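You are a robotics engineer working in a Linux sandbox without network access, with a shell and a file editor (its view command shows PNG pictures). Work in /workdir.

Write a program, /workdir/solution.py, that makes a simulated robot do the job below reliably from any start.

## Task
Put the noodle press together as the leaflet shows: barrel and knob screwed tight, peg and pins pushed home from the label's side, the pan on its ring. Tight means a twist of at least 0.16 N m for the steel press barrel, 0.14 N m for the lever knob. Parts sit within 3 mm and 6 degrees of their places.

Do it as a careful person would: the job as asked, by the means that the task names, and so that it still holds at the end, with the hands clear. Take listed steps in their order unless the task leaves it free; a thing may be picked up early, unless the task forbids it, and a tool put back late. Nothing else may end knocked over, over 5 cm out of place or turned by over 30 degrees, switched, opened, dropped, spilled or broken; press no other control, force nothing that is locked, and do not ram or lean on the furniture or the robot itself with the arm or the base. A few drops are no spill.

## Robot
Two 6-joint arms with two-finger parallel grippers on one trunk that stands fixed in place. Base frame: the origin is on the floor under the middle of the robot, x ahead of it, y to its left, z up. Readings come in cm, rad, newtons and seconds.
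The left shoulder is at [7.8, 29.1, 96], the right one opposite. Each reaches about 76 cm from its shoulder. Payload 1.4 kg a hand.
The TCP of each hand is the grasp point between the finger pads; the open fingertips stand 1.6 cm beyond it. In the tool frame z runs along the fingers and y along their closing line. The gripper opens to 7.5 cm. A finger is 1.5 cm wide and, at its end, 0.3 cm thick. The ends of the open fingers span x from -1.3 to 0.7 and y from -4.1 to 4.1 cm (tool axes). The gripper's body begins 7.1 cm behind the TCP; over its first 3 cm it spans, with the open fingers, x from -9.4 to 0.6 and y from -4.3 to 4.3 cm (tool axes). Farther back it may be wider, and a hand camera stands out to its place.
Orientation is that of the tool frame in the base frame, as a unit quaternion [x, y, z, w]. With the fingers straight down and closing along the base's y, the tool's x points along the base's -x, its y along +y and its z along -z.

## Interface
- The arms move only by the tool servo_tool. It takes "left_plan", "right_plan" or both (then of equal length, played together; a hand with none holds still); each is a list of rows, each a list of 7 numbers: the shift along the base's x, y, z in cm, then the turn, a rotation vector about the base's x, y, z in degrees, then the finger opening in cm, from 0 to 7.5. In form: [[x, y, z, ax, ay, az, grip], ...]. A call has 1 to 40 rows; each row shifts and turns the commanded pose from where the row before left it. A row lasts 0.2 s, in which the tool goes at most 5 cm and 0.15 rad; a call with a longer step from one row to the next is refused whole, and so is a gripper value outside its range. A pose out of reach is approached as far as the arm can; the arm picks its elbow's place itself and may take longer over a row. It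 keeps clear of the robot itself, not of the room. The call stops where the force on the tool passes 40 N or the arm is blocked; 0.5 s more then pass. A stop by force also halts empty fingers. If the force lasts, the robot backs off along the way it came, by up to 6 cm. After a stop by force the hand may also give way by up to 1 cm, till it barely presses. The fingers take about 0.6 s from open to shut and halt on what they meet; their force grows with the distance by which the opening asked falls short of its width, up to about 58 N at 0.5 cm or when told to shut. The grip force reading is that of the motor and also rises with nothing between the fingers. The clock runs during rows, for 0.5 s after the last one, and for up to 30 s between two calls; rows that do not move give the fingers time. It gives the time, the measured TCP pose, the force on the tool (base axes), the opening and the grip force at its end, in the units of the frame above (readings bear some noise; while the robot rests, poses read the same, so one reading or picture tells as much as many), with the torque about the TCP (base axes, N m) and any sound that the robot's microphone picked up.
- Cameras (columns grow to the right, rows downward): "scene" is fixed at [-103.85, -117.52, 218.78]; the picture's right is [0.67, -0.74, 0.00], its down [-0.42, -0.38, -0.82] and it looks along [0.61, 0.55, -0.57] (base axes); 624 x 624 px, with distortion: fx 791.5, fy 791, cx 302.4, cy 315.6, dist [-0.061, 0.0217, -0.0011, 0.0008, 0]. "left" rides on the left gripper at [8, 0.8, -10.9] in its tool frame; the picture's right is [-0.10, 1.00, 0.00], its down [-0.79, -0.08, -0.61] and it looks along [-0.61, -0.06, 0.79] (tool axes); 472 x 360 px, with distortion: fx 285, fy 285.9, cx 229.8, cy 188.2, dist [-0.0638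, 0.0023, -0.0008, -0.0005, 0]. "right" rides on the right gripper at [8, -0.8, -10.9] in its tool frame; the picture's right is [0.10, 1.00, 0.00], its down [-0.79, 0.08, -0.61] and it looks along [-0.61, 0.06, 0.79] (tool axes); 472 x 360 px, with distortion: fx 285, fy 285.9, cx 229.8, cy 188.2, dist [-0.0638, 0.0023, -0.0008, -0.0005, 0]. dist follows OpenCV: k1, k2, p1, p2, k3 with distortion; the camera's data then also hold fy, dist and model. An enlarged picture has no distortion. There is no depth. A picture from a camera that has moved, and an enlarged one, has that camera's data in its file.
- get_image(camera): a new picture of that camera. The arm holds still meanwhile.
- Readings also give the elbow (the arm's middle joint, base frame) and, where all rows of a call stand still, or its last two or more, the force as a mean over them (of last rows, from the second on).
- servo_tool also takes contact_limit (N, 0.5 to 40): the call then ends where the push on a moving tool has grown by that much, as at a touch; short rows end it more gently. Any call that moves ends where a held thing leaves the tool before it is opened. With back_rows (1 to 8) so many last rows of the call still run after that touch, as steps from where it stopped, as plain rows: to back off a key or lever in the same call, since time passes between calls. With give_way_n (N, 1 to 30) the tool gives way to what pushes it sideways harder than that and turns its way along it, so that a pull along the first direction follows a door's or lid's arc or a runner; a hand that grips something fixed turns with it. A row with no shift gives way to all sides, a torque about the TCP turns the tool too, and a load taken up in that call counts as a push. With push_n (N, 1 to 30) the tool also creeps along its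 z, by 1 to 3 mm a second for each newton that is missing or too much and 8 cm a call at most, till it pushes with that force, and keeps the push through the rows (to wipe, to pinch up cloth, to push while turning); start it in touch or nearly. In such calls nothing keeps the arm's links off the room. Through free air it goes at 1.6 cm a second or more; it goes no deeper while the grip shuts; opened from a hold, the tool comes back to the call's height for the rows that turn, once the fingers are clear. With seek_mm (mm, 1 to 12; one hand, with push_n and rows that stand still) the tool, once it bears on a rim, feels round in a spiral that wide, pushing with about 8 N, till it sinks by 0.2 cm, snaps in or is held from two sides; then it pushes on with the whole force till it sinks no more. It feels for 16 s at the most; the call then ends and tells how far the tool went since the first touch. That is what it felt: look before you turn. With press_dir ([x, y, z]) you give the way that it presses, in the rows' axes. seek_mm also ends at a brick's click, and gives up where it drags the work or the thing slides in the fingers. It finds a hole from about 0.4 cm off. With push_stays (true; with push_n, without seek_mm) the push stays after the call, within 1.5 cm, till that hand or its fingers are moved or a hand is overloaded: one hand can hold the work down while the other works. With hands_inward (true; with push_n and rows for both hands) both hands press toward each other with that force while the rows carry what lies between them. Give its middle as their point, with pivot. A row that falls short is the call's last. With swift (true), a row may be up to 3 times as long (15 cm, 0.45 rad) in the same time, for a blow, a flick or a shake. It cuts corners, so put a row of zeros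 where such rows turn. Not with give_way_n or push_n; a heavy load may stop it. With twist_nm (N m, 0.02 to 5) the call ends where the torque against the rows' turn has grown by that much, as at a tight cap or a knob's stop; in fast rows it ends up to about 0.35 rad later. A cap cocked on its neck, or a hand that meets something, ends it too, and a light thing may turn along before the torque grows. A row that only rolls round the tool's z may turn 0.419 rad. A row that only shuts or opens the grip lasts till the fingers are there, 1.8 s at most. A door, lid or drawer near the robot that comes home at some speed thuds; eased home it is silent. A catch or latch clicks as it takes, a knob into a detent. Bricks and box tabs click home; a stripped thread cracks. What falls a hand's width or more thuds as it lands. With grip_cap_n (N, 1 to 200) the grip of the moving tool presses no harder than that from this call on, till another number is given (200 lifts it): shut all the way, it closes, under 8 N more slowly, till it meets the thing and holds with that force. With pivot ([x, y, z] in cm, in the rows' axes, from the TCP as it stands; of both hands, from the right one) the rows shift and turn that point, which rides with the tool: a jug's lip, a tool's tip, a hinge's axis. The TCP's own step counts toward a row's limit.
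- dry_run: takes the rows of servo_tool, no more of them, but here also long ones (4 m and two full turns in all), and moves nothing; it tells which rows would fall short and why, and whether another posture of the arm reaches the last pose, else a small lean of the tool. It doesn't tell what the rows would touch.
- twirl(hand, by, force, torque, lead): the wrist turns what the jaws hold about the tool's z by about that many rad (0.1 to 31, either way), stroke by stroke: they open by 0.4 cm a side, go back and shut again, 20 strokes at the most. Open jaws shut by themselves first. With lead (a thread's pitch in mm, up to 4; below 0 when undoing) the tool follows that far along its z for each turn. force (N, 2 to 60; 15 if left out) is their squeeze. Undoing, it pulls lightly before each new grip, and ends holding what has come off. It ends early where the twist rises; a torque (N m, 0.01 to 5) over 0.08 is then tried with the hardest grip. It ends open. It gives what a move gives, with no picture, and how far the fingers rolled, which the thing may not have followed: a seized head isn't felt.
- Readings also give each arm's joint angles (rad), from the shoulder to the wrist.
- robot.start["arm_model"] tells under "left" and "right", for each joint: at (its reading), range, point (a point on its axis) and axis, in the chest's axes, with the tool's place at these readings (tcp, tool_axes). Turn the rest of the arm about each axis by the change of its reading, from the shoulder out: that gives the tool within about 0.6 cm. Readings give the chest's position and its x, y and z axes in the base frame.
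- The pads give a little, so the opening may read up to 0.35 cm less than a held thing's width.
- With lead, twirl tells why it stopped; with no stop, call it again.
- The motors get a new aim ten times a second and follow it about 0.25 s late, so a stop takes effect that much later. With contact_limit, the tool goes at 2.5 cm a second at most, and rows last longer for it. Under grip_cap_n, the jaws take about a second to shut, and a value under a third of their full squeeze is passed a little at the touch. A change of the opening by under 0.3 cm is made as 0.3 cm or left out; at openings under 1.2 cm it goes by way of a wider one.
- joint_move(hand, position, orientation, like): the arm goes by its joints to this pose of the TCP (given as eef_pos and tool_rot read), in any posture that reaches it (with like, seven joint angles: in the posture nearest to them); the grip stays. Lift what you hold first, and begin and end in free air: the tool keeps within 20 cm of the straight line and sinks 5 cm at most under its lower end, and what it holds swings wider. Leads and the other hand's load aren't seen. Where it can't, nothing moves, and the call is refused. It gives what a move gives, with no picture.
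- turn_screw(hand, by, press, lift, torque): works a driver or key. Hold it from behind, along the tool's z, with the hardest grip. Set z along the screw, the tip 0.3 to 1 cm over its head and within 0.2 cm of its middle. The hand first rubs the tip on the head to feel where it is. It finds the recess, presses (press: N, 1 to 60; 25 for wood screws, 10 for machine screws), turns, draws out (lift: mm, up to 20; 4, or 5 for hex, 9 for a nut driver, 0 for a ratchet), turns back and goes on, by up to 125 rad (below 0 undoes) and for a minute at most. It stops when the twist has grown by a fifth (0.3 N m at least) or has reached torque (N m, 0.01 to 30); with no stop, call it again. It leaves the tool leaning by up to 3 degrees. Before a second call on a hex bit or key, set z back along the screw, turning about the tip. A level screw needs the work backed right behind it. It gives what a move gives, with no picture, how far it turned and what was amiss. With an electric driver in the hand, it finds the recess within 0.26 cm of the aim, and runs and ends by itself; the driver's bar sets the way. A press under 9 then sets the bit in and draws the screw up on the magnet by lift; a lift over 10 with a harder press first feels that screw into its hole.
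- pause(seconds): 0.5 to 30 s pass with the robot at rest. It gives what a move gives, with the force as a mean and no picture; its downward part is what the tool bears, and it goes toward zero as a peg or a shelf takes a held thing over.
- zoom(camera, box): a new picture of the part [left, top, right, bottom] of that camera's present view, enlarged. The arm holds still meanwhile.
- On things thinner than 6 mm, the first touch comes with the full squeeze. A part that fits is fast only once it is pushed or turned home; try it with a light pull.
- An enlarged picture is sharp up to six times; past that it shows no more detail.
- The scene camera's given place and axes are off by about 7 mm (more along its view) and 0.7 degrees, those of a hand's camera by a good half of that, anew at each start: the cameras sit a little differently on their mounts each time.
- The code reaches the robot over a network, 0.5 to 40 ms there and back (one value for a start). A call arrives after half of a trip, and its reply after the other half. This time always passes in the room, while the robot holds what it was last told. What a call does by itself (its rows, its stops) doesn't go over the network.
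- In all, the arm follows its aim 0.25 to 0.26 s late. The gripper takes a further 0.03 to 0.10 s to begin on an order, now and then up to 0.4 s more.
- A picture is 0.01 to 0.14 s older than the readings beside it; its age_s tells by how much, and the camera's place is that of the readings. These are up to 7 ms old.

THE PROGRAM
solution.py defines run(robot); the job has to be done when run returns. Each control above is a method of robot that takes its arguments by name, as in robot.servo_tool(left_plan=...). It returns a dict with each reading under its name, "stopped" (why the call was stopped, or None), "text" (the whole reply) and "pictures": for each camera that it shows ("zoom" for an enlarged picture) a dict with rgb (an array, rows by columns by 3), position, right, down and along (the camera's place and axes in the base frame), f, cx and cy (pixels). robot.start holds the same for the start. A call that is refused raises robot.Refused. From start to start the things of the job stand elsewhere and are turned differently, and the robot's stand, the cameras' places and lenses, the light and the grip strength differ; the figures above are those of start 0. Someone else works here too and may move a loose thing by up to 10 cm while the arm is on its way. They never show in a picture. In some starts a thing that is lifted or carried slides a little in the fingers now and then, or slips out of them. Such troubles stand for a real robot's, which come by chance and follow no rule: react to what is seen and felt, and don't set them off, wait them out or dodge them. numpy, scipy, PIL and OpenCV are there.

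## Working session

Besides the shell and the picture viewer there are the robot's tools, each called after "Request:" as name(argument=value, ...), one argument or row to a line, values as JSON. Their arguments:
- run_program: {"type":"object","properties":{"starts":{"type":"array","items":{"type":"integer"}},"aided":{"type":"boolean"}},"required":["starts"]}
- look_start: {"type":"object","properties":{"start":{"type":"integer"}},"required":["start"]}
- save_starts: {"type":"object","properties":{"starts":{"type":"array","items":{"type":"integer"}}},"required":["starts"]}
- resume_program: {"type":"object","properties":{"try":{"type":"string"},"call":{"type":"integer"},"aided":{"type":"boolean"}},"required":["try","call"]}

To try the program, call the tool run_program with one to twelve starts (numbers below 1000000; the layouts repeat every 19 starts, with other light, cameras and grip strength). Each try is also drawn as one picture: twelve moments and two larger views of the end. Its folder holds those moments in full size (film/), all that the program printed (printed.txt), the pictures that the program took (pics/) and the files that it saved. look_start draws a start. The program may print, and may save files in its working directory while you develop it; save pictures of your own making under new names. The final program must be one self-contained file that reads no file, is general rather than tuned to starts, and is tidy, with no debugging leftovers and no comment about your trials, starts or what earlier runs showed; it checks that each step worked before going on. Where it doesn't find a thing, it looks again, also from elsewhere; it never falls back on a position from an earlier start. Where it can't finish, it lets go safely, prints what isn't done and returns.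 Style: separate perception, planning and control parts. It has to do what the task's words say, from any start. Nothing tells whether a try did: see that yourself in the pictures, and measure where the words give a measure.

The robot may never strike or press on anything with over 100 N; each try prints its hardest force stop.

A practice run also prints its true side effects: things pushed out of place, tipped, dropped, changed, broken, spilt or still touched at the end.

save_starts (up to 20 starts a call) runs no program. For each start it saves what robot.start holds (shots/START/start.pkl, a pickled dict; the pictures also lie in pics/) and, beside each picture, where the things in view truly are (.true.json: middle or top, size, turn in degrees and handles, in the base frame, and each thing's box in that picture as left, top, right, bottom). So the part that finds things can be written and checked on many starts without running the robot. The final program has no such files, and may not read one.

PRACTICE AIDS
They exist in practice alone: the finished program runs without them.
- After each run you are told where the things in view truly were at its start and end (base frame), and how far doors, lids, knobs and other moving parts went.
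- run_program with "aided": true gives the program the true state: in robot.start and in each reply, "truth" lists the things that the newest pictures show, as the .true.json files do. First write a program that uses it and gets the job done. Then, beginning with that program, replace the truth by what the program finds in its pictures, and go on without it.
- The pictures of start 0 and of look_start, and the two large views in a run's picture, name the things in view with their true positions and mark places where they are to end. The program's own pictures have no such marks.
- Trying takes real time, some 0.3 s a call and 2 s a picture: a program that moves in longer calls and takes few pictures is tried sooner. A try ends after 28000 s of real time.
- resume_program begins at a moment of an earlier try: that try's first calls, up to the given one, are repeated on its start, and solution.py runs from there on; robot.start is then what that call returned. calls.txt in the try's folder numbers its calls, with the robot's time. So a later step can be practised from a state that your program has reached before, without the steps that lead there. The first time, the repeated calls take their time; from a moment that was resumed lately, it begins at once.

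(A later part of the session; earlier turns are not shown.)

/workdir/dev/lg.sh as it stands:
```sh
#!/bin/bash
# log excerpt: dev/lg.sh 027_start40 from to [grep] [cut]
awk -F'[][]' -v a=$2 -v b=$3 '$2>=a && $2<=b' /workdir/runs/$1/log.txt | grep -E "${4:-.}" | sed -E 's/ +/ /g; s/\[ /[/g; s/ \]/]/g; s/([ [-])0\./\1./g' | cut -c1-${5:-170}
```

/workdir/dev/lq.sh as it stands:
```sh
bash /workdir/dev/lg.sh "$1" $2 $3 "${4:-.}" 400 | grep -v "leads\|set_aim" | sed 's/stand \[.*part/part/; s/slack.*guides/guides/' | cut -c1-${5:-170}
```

View /tmp/v.png

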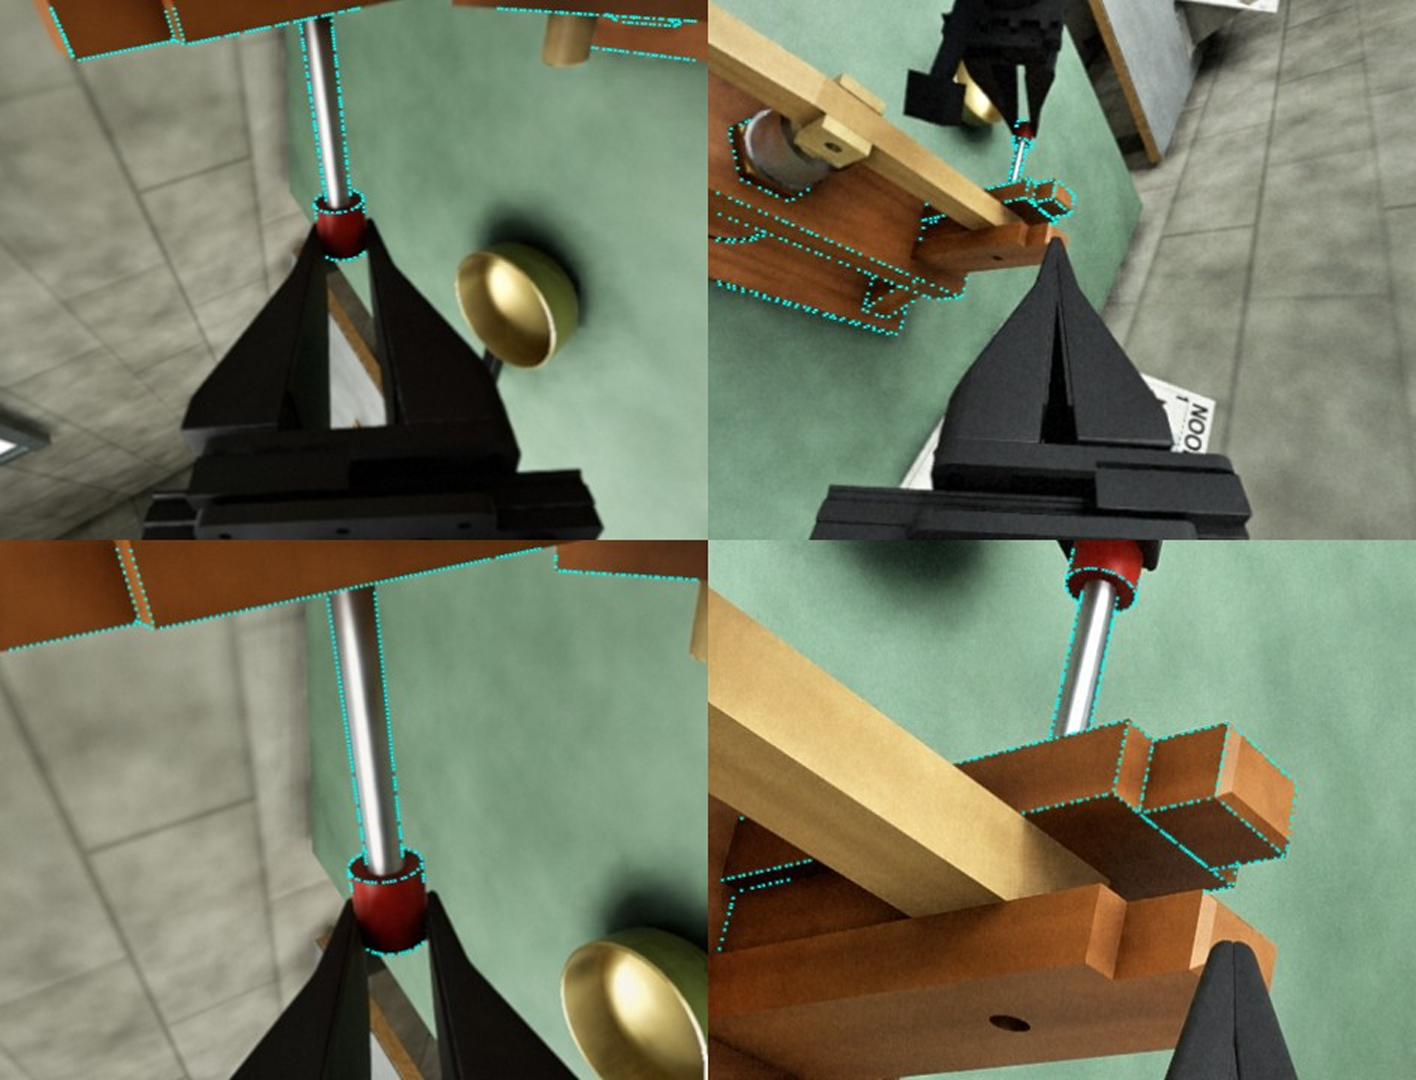

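```bash
cd /workdir && bash dev/lq.sh 046_start95 795 1115 | grep -E "seen|stirred|inserted|inspect|TROUBLE|fetch|CHECK" | cut -c1-170 | head -50; echo; for d in runs/046_start* runs/041_start*; do grep -hE "fetch (pivot|fork|peg)|seen|inserted (pivot|fork|peg)" $d/log.txt | awk '{ if ($2=="fetch") printf " |%s e%s:", substr($3,1,3), $NF; else if ($2=="seen") printf " %s", $3; else printf "%s", ($(NF-3)=="True"?"+":($(NF-4)=="True"?"~":"-")) }'; echo " ${d##*start}"; done
```

```text
[811] stirred .34 [.19 -5.26 -.02]
[815] seen .1 [.14 -. .16]
[815] inserted pivot pin False False short by 5.5
[837] stirred .48 [.21 -5.12 -.01]
[841] seen .16 [.07 -. .09]
[841] inserted pivot pin False False short by 5.44
[860] stirred .43 [.03 -5.17 -.14]
[864] seen .22 [-.07 . .02]
[864] inserted pivot pin False False short by 5.38
[888] stirred .39 [.08 -5.21 -.07]
[892] seen .15 [-.08 -. -.01]
[892] inserted pivot pin False False short by 5.45
[915] stirred .49 [.2 -5.11 -.06]
[919] seen .27 [.1 -. .09]
[950] inserted pivot pin True True short by .13
[958] inspect pivot pin .8 [.03 -.07 -.04] [1.01 . .1]
[958] CHECKPOINT pivot pin real 1829 s
[974] fetch fork pin left 3.82 [. .5 -.87] eye 25
[1014] seen .66 [.06 -. .01]
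[1048] inserted fork pin True True short by -.2
[1057] inspect fork pin .77 [.04 -.05 .02] [.31 -. .2]
[1057] CHECKPOINT fork pin real 2006 s
[1062] inspect pivot pin .72 [-.02 -.17 -.01] [1.12 . -1.33]
[1065] inspect pivot pin .74 [-.01 -.18 -.01] [1.53 . -1.03]
[1065] TROUBLE the pivot pin is off its seat
[1074] inspect pivot pin .81 [-.06 -.16 -.04] [1.13 . -1.71]
[1077] inspect pivot pin .82 [-.05 -.17 -.03] [1.08 . -1.18]
[1103] inserted pivot pin True True short by -.05
[1112] inspect pivot pin .86 [-.06 .05 -.] [.4 -. -1.36]
[1112] CHECKPOINT pivot pin again9 real 2100 s
[1112] fetch head block left 2.7 [. .34 -.94] eye 104

 |peg e118: 0.27+ |piv e108: 0.3+ |for e79: 0.47+ 100
 |peg e118: 0.19- 0.25~~ |piv e99: 0.38+ |for e25: 0.42+ 101
 |peg e118: 0.33~~~ |piv e99: 0.41+ |for e79: 0.5+ 102
 |peg e118: 0.32- 0.42+ |piv e89: 0.44+ |for e89: 0.5+ 103
 |peg e108: 0.41+ |piv e118: 0.3+ |for e25: 0.56+ 104
 |peg e89: 0.46+ |piv e89: 0.42+ |for e79: 0.47+ 93
 |peg e89: 0.46+ |piv e108: 0.36+ |for e108: 0.51+ 94
 |peg e89: 0.37+ |piv e118: 0.24- -0.02- 0.15- 0.1- 0.16- 0.22- 0.15- 0.27+ |for e25: 0.66++ 95
 |peg e89: 0.47+ |piv e99: 0.33+ 96
 |peg e89: 0.51+ |piv e79: 0.49+ |for e25: 0.4+ 97
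 |peg e118: 0.25- 0.18- 0.38+ |piv e89: 0.43+ |for e25: 0.72+ 98
 |peg e89: 0.48+ |piv e79: 0.43+ |for e79: 0.45+ 99
 |peg e118: 0.33+ |piv e79: 0.5+ |for e25: 0.44+ 81
 |peg e118: 0.32~~~ |piv e108: 0.29+ |for e25: 0.49+ 82
 |peg e118: 0.27- 0.37+ |piv e99: 0.39- 0.39+ |for e79: 0.46+ 83
 |peg e99: 0.5+ |piv e89: 0.35+ |for e79: 0.39+ 84
 |peg e108: 0.5+ |piv e79: 0.39+ |for e79: 0.42+ 85
 |peg e108: 0.38+ |piv e99: 0.43+ |for e25: 0.62+ 86
 |peg e99: 0.52+ |piv e89: 0.44~+ |for e89: 0.48+ 87
 |peg e89: 0.5+ |piv e79: 0.4+ |for e79: 0.51+ 88
 |peg e99: 0.5+ |piv e89: 0.31+ |for e79: 0.38+ 89
 |peg e108: 90
 |peg e89: 0.51+ |piv e99: 0.49+ |for e99: 0.49+ 91
 |peg e89: 0.44+ |piv e89: 0.4+ |for e89: 0.51+ 92
```

```bash
cd /workdir && bash dev/lq.sh 046_start101 255 312 | grep -v "measure" | cut -c1-150 | tail -42; bash dev/lq.sh 046_start101 515 560 | grep -v "measure" | cut -c1-170 | head -12;  bash dev/lq.sh 046_start101 60 215 | grep -E "route|relay|lag" | cut -c1-150
```

```text
[255] stroke at [.03 .15 .18] roll -.231 F [-5.5 2.9 3.] T [-.11 -.05 .09] w 4.52
[256] stroke at [. .15 .17] roll -.192 F [-4. 3.3 3.5] T [-.19 .14 .07] w 4.52
[257] stroke at [.25 -.04 .12] roll 1.127 F [-4.5 2. 2.5] T [.09 .16 .08] w 4.52
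[258] stroke at [.14 -.33 .13] roll 2.455 F [4.7 -2.2 4.8] T [.15 .09 .11] w 4.52
[259] stroke at [-.23 -.23 .09] roll 3.797 F [3. -4.7 3.] T [.05 .06 .08] w 4.52
[265] stroke at [.01 .14 .2] roll -.263 F [-6.9 3.7 3.4] T [-.1 -.13 .07] w 4.54
[266] stroke at [.02 .13 .22] roll -.224 F [-6. 3.2 4.4] T [-.04 -.06 .07] w 4.54
[267] stroke at [.02 .24 .16] roll -.187 F [-5.8 .7 3.9] T [-.01 -.16 .06] w 4.54
[268] stroke at [.19 -.03 .17] roll 1.127 F [-4.1 .8 2.9] T [.16 .14 .08] w 4.54
[269] stroke at [.11 -.33 .18] roll 2.466 F [5.6 -2.5 4.2] T [.14 .26 .09] w 4.54
[270] stroke at [-.22 -.23 .13] roll 3.800 F [3.4 -3.5 4.9] T [.01 .21 .1] w 4.54
[276] stroke at [-.04 .15 .18] roll -.269 F [-5.2 2. 3.] T [-.12 -.14 .09] w 4.51
[277] stroke at [-.01 .19 .18] roll -.231 F [-4. 1.4 2.8] T [.02 -.05 .07] w 4.51
[278] stroke at [-.02 .18 .19] roll -.191 F [-4. .2 2.7] T [-.07 -.11 .08] w 4.51
[279] stroke at [.23 -.04 .13] roll 1.124 F [-5.1 1.2 2.9] T [.13 .13 .12] w 4.51
[281] stroke at [.1 -.31 .1] roll 2.383 F [-4.7 2.5 2.5] T [-.16 -.08 .09] w 4.51
[282] stroke at [.05 -.32 .13] roll 2.398 F [6.5 -1.9 3.1] T [. .05 .36] w 4.51
[283] stroke at [.02 -.27 .12] roll 2.444 F [4.9 -1.5 2.] T [-.08 -.02 .14] w 4.49
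[285] stroke at [-1.02 -1.96 -.55] roll 3.341 F [1.6 -6.4 2.4] T [-.04 . .04] w .0
[289] TROUBLE the fingers walk off
[299] inspect barrel .72 [.02 .01 .1] [.17 -.12 -.]
[302] grip barrel left 4.49 [-.11 -.01 .03 .01 . -.01]
[303] range -.3 3.8 1.03
[304] stroke at [.07 -.05 .04] roll .024 F [-3.7 .9 3.5] T [.05 .18 .23] w 4.49
[305] stroke at [.1 -.05 .04] roll .052 F [-6.3 -.3 1.5] T [.08 -.3 .36] w 4.49
[306] stroke at [.15 -.06 .05] roll .054 F [-6.6 .4 2.5] T [.01 -.3 .75] w 4.49
[308] shove [.08 -.06 .07]
[309] shove [.22 .03 .09]
[310] shove [-.17 . .1]
[311] shove [. .08 .09]
[312] shove [.01 .02 .06]
[312] caught? .39
[520] inspect second upright .71 [.05 .02 .03] [-.13 .1 -.17]
[520] CHECKPOINT second upright real 1069 s
[520] relay peg right [48.26 6.98 1.72] 6.28 .0
[523] refind peg .82 109 [.14 .1 -.08 -.]
[523] TROUBLE the rest is not where it was
[524] search ['rest'] 3
[544] found [('barrel', array([37.29, 21.93, -2.72]), np.float64(1.0)), ('rest', array([36.83, -3.61, 1.49]), np.float64(1.0))]
[544] relay peg right [43.8 8.07 1.59] 6.72 .0
[546] refind peg .81 117 [.11 .06 -.06 -.]
[551] grip peg right 1.45 [.13 .04 -. .01 -.01 -.]
[554] hold peg .81 .14 [-.09 .02 .03 -. .01 -.] down [.53 -.01 .85]
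[560] refind peg .82 117 [-.27 -.21 -.07 -.05]
[72] route [50.88 23.8 -1.64] 15 ['lever', 'die', 'pin']
[72] relay lever left [40.5 54.5 -1.93] 4.32 .0
[88] route [50.88 23.8 -1.64] 15 ['die', 'pin']
[88] relay die right [64.5 -25. -.58] 4.08 .0
[103] route [50.88 23.8 -1.64] 16 ['pin']
[103] relay pin left [47.62 48.47 .63] 5.26 .0
[120] route [50.88 23.8 -1.64] 16 []
[129] drag lag [.25 .42 -.02 .01 -.01 -.01] 1.82 .66 [.49 .37 .09 . -. .03]
[131] drag lag [.3 .34 .06 .01 -.01 -.02] 1.84 .69 [.2 .2 .08 . -. .]
[133] drag lag [.03 .3 .04 . -.01 .01] 1.79 .68 [-.07 .14 .09 . -. -.02]
[137] route [47.33 23.3 -2.11] 10 []
[147] drag lag [-.56 -.2 .02 -.01 .03 -.05] 1.84 .71 [-.24 -.53 .18 -. . .04]
[149] drag lag [.14 -.4 .1 -.01 . -.06] 1.8 .76 [-.07 .08 .16 -.01 . -.02]
[151] drag lag [.28 -.29 .05 . -.01 -.02] 1.79 .77 [.13 .08 .09 -.01 . -.]
```

```bash
cd /workdir && for a in "103 150 200" "104 140 200" "95 150 185" "97 135 170"; do set -- $a; echo == $1; bash dev/lq.sh 046_start$1 $2 $3 | grep -v "measure" | cut -c1-150 | head -14; done; bash dev/lq.sh 046_start102 590 640 | grep -v "measure\|drive" | cut -c1-150 | head -14
```

```text
== 103
[151] refind stand .71 330 [.14 .13 .01 .01]
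[151] CHECKPOINT stand real 363 s
[151] fetch die left 2.13 [.5 -. -.87] eye 90
[153] refind die .68 248 [.09 .11 . -.01]
[159] grip die left 4.76 [-.15 -.06 -.2 -. . -.]
[160] line up die .73
[166] hold die .47 .31 [-.03 .12 .14 -.03 . -.02] down [.5 .01 .86]
[166] TROUBLE the stand is not where it was
[167] search ['stand'] 3
[178] found [('pin', array([45.92, -14.44, .39]), np.float64(1.0)), ('barrel', array([35.46, 60.73, -.02]), np.float64(1.0))]
[178] line up die .73
[184] hold die .53 .4 [.14 -.04 .13 . -.07 .] down [.51 .01 .86]
[190] miss [-. -.03 .] [-.06 .11 .12] line [.22 -.16 -.96] 1 .37
[191] feel -.46 .15 [-.11 .11 1.26]
== 104
[142] refind stand .82 334 [.12 .01 .02 .]
[142] CHECKPOINT stand real 351 s
[142] fetch die left 2.23 [.5 -. -.87] eye 90
[145] refind die .71 237 [.07 .07 .08 -.01]
[151] grip die left 4.76 [-.06 -.03 -.11 . .01 .01]
[152] line up die .75
[158] hold die .56 .51 [.21 .03 .24 -. -.07 .] down [.5 . .86]
[158] TROUBLE the stand is not where it was
[159] search ['stand'] 3
[169] found [('pin', array([36.29, -13.39, 1.91]), np.float64(1.0)), ('barrel', array([67.5 , 55.46, -.01]), np.float64(1.0))]
[169] line up die .69
[176] hold die .67 .04 [.02 . -.03 . -. .] down [.45 .01 .89]
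[181] miss [-.02 .03 -.01] [.24 -.23 .] line [.23 -.15 -.96] 1 .5
[182] feel -.15 -.0 [-.07 .06 .95]
== 95
[151] drag lag [-.08 -.09 -.01 -. . -.01] 1.79 .78 [-.07 .04 .17 . . -.01]
[153] drag lag [.04 .02 . . -. -.] 1.79 .78 [.06 .03 .18 . . -.]
[157] refind stand .8 317 [.08 .18 .08 .]
[157] CHECKPOINT stand real 394 s
[157] fetch die left 3.18 [.32 .56 -.77] eye 38
[159] refind die .66 205 [.86 .95 .14 .02]
[165] grip die left 4.76 [-.06 .09 -.23 -. -. -.]
[165] TROUBLE out of the left arm's reach
[166] line up die .72
[174] hold die .48 .64 [.03 -.08 -.47 -.01 .05 .02] down [.64 -. .77]
[181] miss [-. -.02 .] [.24 -.37 .85] line [.27 -.17 -.95] 1 .74
[182] feel -.24 .0 [-.06 .13 1.04]
[183] feel -.08 .0 [-.09 .14 .88]
[184] feel .23 -.0 [-.04 .06 .57]
== 97
[139] refind stand .7 355 [-.13 .09 .08 -.]
[142] grip stand left 3.59 [-.03 .01 -.1 . . -.]
[144] drag lag [-.11 .81 -.03 -. -. .06] 3.67 .69 [.74 .15 .03 -. -. -.05]
[146] drag lag [-.31 .48 .11 -. .01 .03] 3.74 .72 [.4 .23 .05 . -. -.05]
[148] drag lag [-.12 -.05 -.01 -.01 . .01] 3.73 .7 [-.09 -.18 .02 . -. .01]
[150] TROUBLE out of the left arm's reach
[151] route [52.68 13.37 2.1] 21 []
[154] refind stand .82 343 [. .11 .01 .01]
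[157] grip stand left 1.79 [.03 .03 -.07 . -. -.]
[159] drag lag [-.62 .66 .09 .01 .03 .05] 1.86 .81 [-.21 .6 .04 . . -.05]
[161] drag lag [-.45 .56 .2 . .02 .04] 1.82 .8 [-.21 -.15 .05 . -. .02]
[163] drag lag [-.46 .11 .1 . .01 .01] 1.8 .77 [-.05 -.17 .06 . -. .03]
[165] drag lag [-.2 -.24 .05 -. . -.] 1.79 .78 [-.03 -.04 .04 . -. .]
[167] drag lag [-.08 .01 .03 .01 -. -.] 1.79 .78 [.06 .02 .05 -. . .]
[599] miss [.04 -. -.] [-.3 -.36 -.06] line [-.03 -.03 -1.] 1 .64
[600] feel -.55 .17 [-.06 .04 3.95]
[601] feel -.38 .0 [-.02 -.04 3.78]
[602] feel .05 -.0 [-.03 -.04 3.35]
[603] feel .24 .0 [-.03 -.06 3.16]
[604] feel .38 .06 [-.03 -.08 3.02]
[605] feel .88 -.0 [-.06 -.06 2.52]
[606] push .0 at [.16 -.08 .79] [.42 -.58 .37] F [-6.59 -7.17 1.99]
[607] push .0 at [.1 -.07 -.71] [.29 -.5 .17] F [-6.81 -8.93 1.79]
[607] inserted lever's end True True short by -.71
[609] TROUBLE no view for the left camera
[610] line up lever 1.83
[616] hold lever .7 .05 [-.01 .03 -. -. . -.] down [.76 .01 .65]
[634] miss [-.06 .03 .] [.5 .22 .1] line [-.03 -.03 -1.] 2 .9
```

```bash
cd /workdir && bash dev/lq.sh 046_start103 166 166 | cut -c1-200;  bash dev/lq.sh 046_start104 158 158 | cut -c1-200; python3 dev/stack.py 0.8 046_start103/fit_0166_die.jpg 046_start104/fit_0158_die.jpg; grep -n "^def fit_jointly" -B32 -A24 src/c1_vision.py
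```

```text
[166] hold die .47 .31 [-.03 .12 .14 -.03 . -.02] down [.5 .01 .86]
[166] measure [(0.19, 815), (0.7, 1384)] part [.05 -.03 -.12 .03 . .02] guides [. . .]
[166] TROUBLE the stand is not where it was
[158] hold die .56 .51 [.21 .03 .24 -. -.07 .] down [.5 . .86]
[158] measure [(0.29, 915), (0.7, 1414)] part [. .01 -.01 . . -.] guides [. . .]
[158] TROUBLE the stand is not where it was
392-                    pull[columns] += gradients.T @ (weights * misses)
393-                step = np.linalg.solve(information, pull)
394-            for unknown, start in self.starts.items():
395-                unknown.value += step[start:start + len(unknown.value)]
396-            tolerances = tolerances[-3:]
397-        self.covariance = np.linalg.inv(information)
398-
399-
400-def fit(pictures, targets, bodies, also=(), fixed=False, lead=None):
401-    """Fit the targets' poses, unless they are fixed, and other unknowns to the pictures, the lead camera's first.
402-
403-    Gives each target's quality of fit and number of edge points."""
404-    adjustment = Adjustment([b.error for b in targets if not fixed] + list(also))
405-    trials = [adjustment.match(p, b, bodies) for b, p in itertools.product(targets, pictures) if not p.enlarged]
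406-    pairs = [(m.body, m.picture) for m in sorted(trials, key=lambda m: (m.picture.camera != lead, -m.quality ** 2 * m.count))]
407-    matches = []
408-    for body, picture in pairs + [(b, p) for b, p in itertools.product(targets, pictures) if p.enlarged]:
409-        match = adjustment.match(picture, body, bodies, 1.5 if matches else 1.0)
410-        if match.quality > 0.25:
411-            matches.append(match)
412-            adjustment.solve(matches, rounds=1)
413-    matches = [adjustment.match(p, b, bodies, 3.0) for p in pictures for b in targets]
414-    matches = [m for m in matches if m.count]
415-    adjustment.solve([m for m in matches if m.quality > 0.2])
416-    result = {}
417-    for body in targets:
418-        own = [m for m in matches if m.body is body]
419-        count = sum(m.count for m in own)
420-        result[body] = (sum(m.agreement() * m.count for m in own) / max(count, 1), count)
421-    return result
422-
423-
424:def fit_jointly(pictures, targets, bodies, also):
425-    """The best of the fits that begin with either hand's camera, as one view alone may mislead."""
426-    unknowns, tries = [b.error for b in targets] + list(also), []
427-    start = [u.value for u in unknowns]
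428-    for lead in (None, *HANDS):
429-        assign(unknowns, start)
430-        found = fit(pictures, targets, bodies, also, lead=lead)
431-        tries.append((sum(quality * count / (count + 100) for quality, count in found.values()), found, [u.value for u in unknowns]))
432-    say("leads", [round(t[0], 2) for t in tries])
433-    _, found, values = max(tries, key=lambda t: t[0])
434-    assign(unknowns, values)
435-    return found
```

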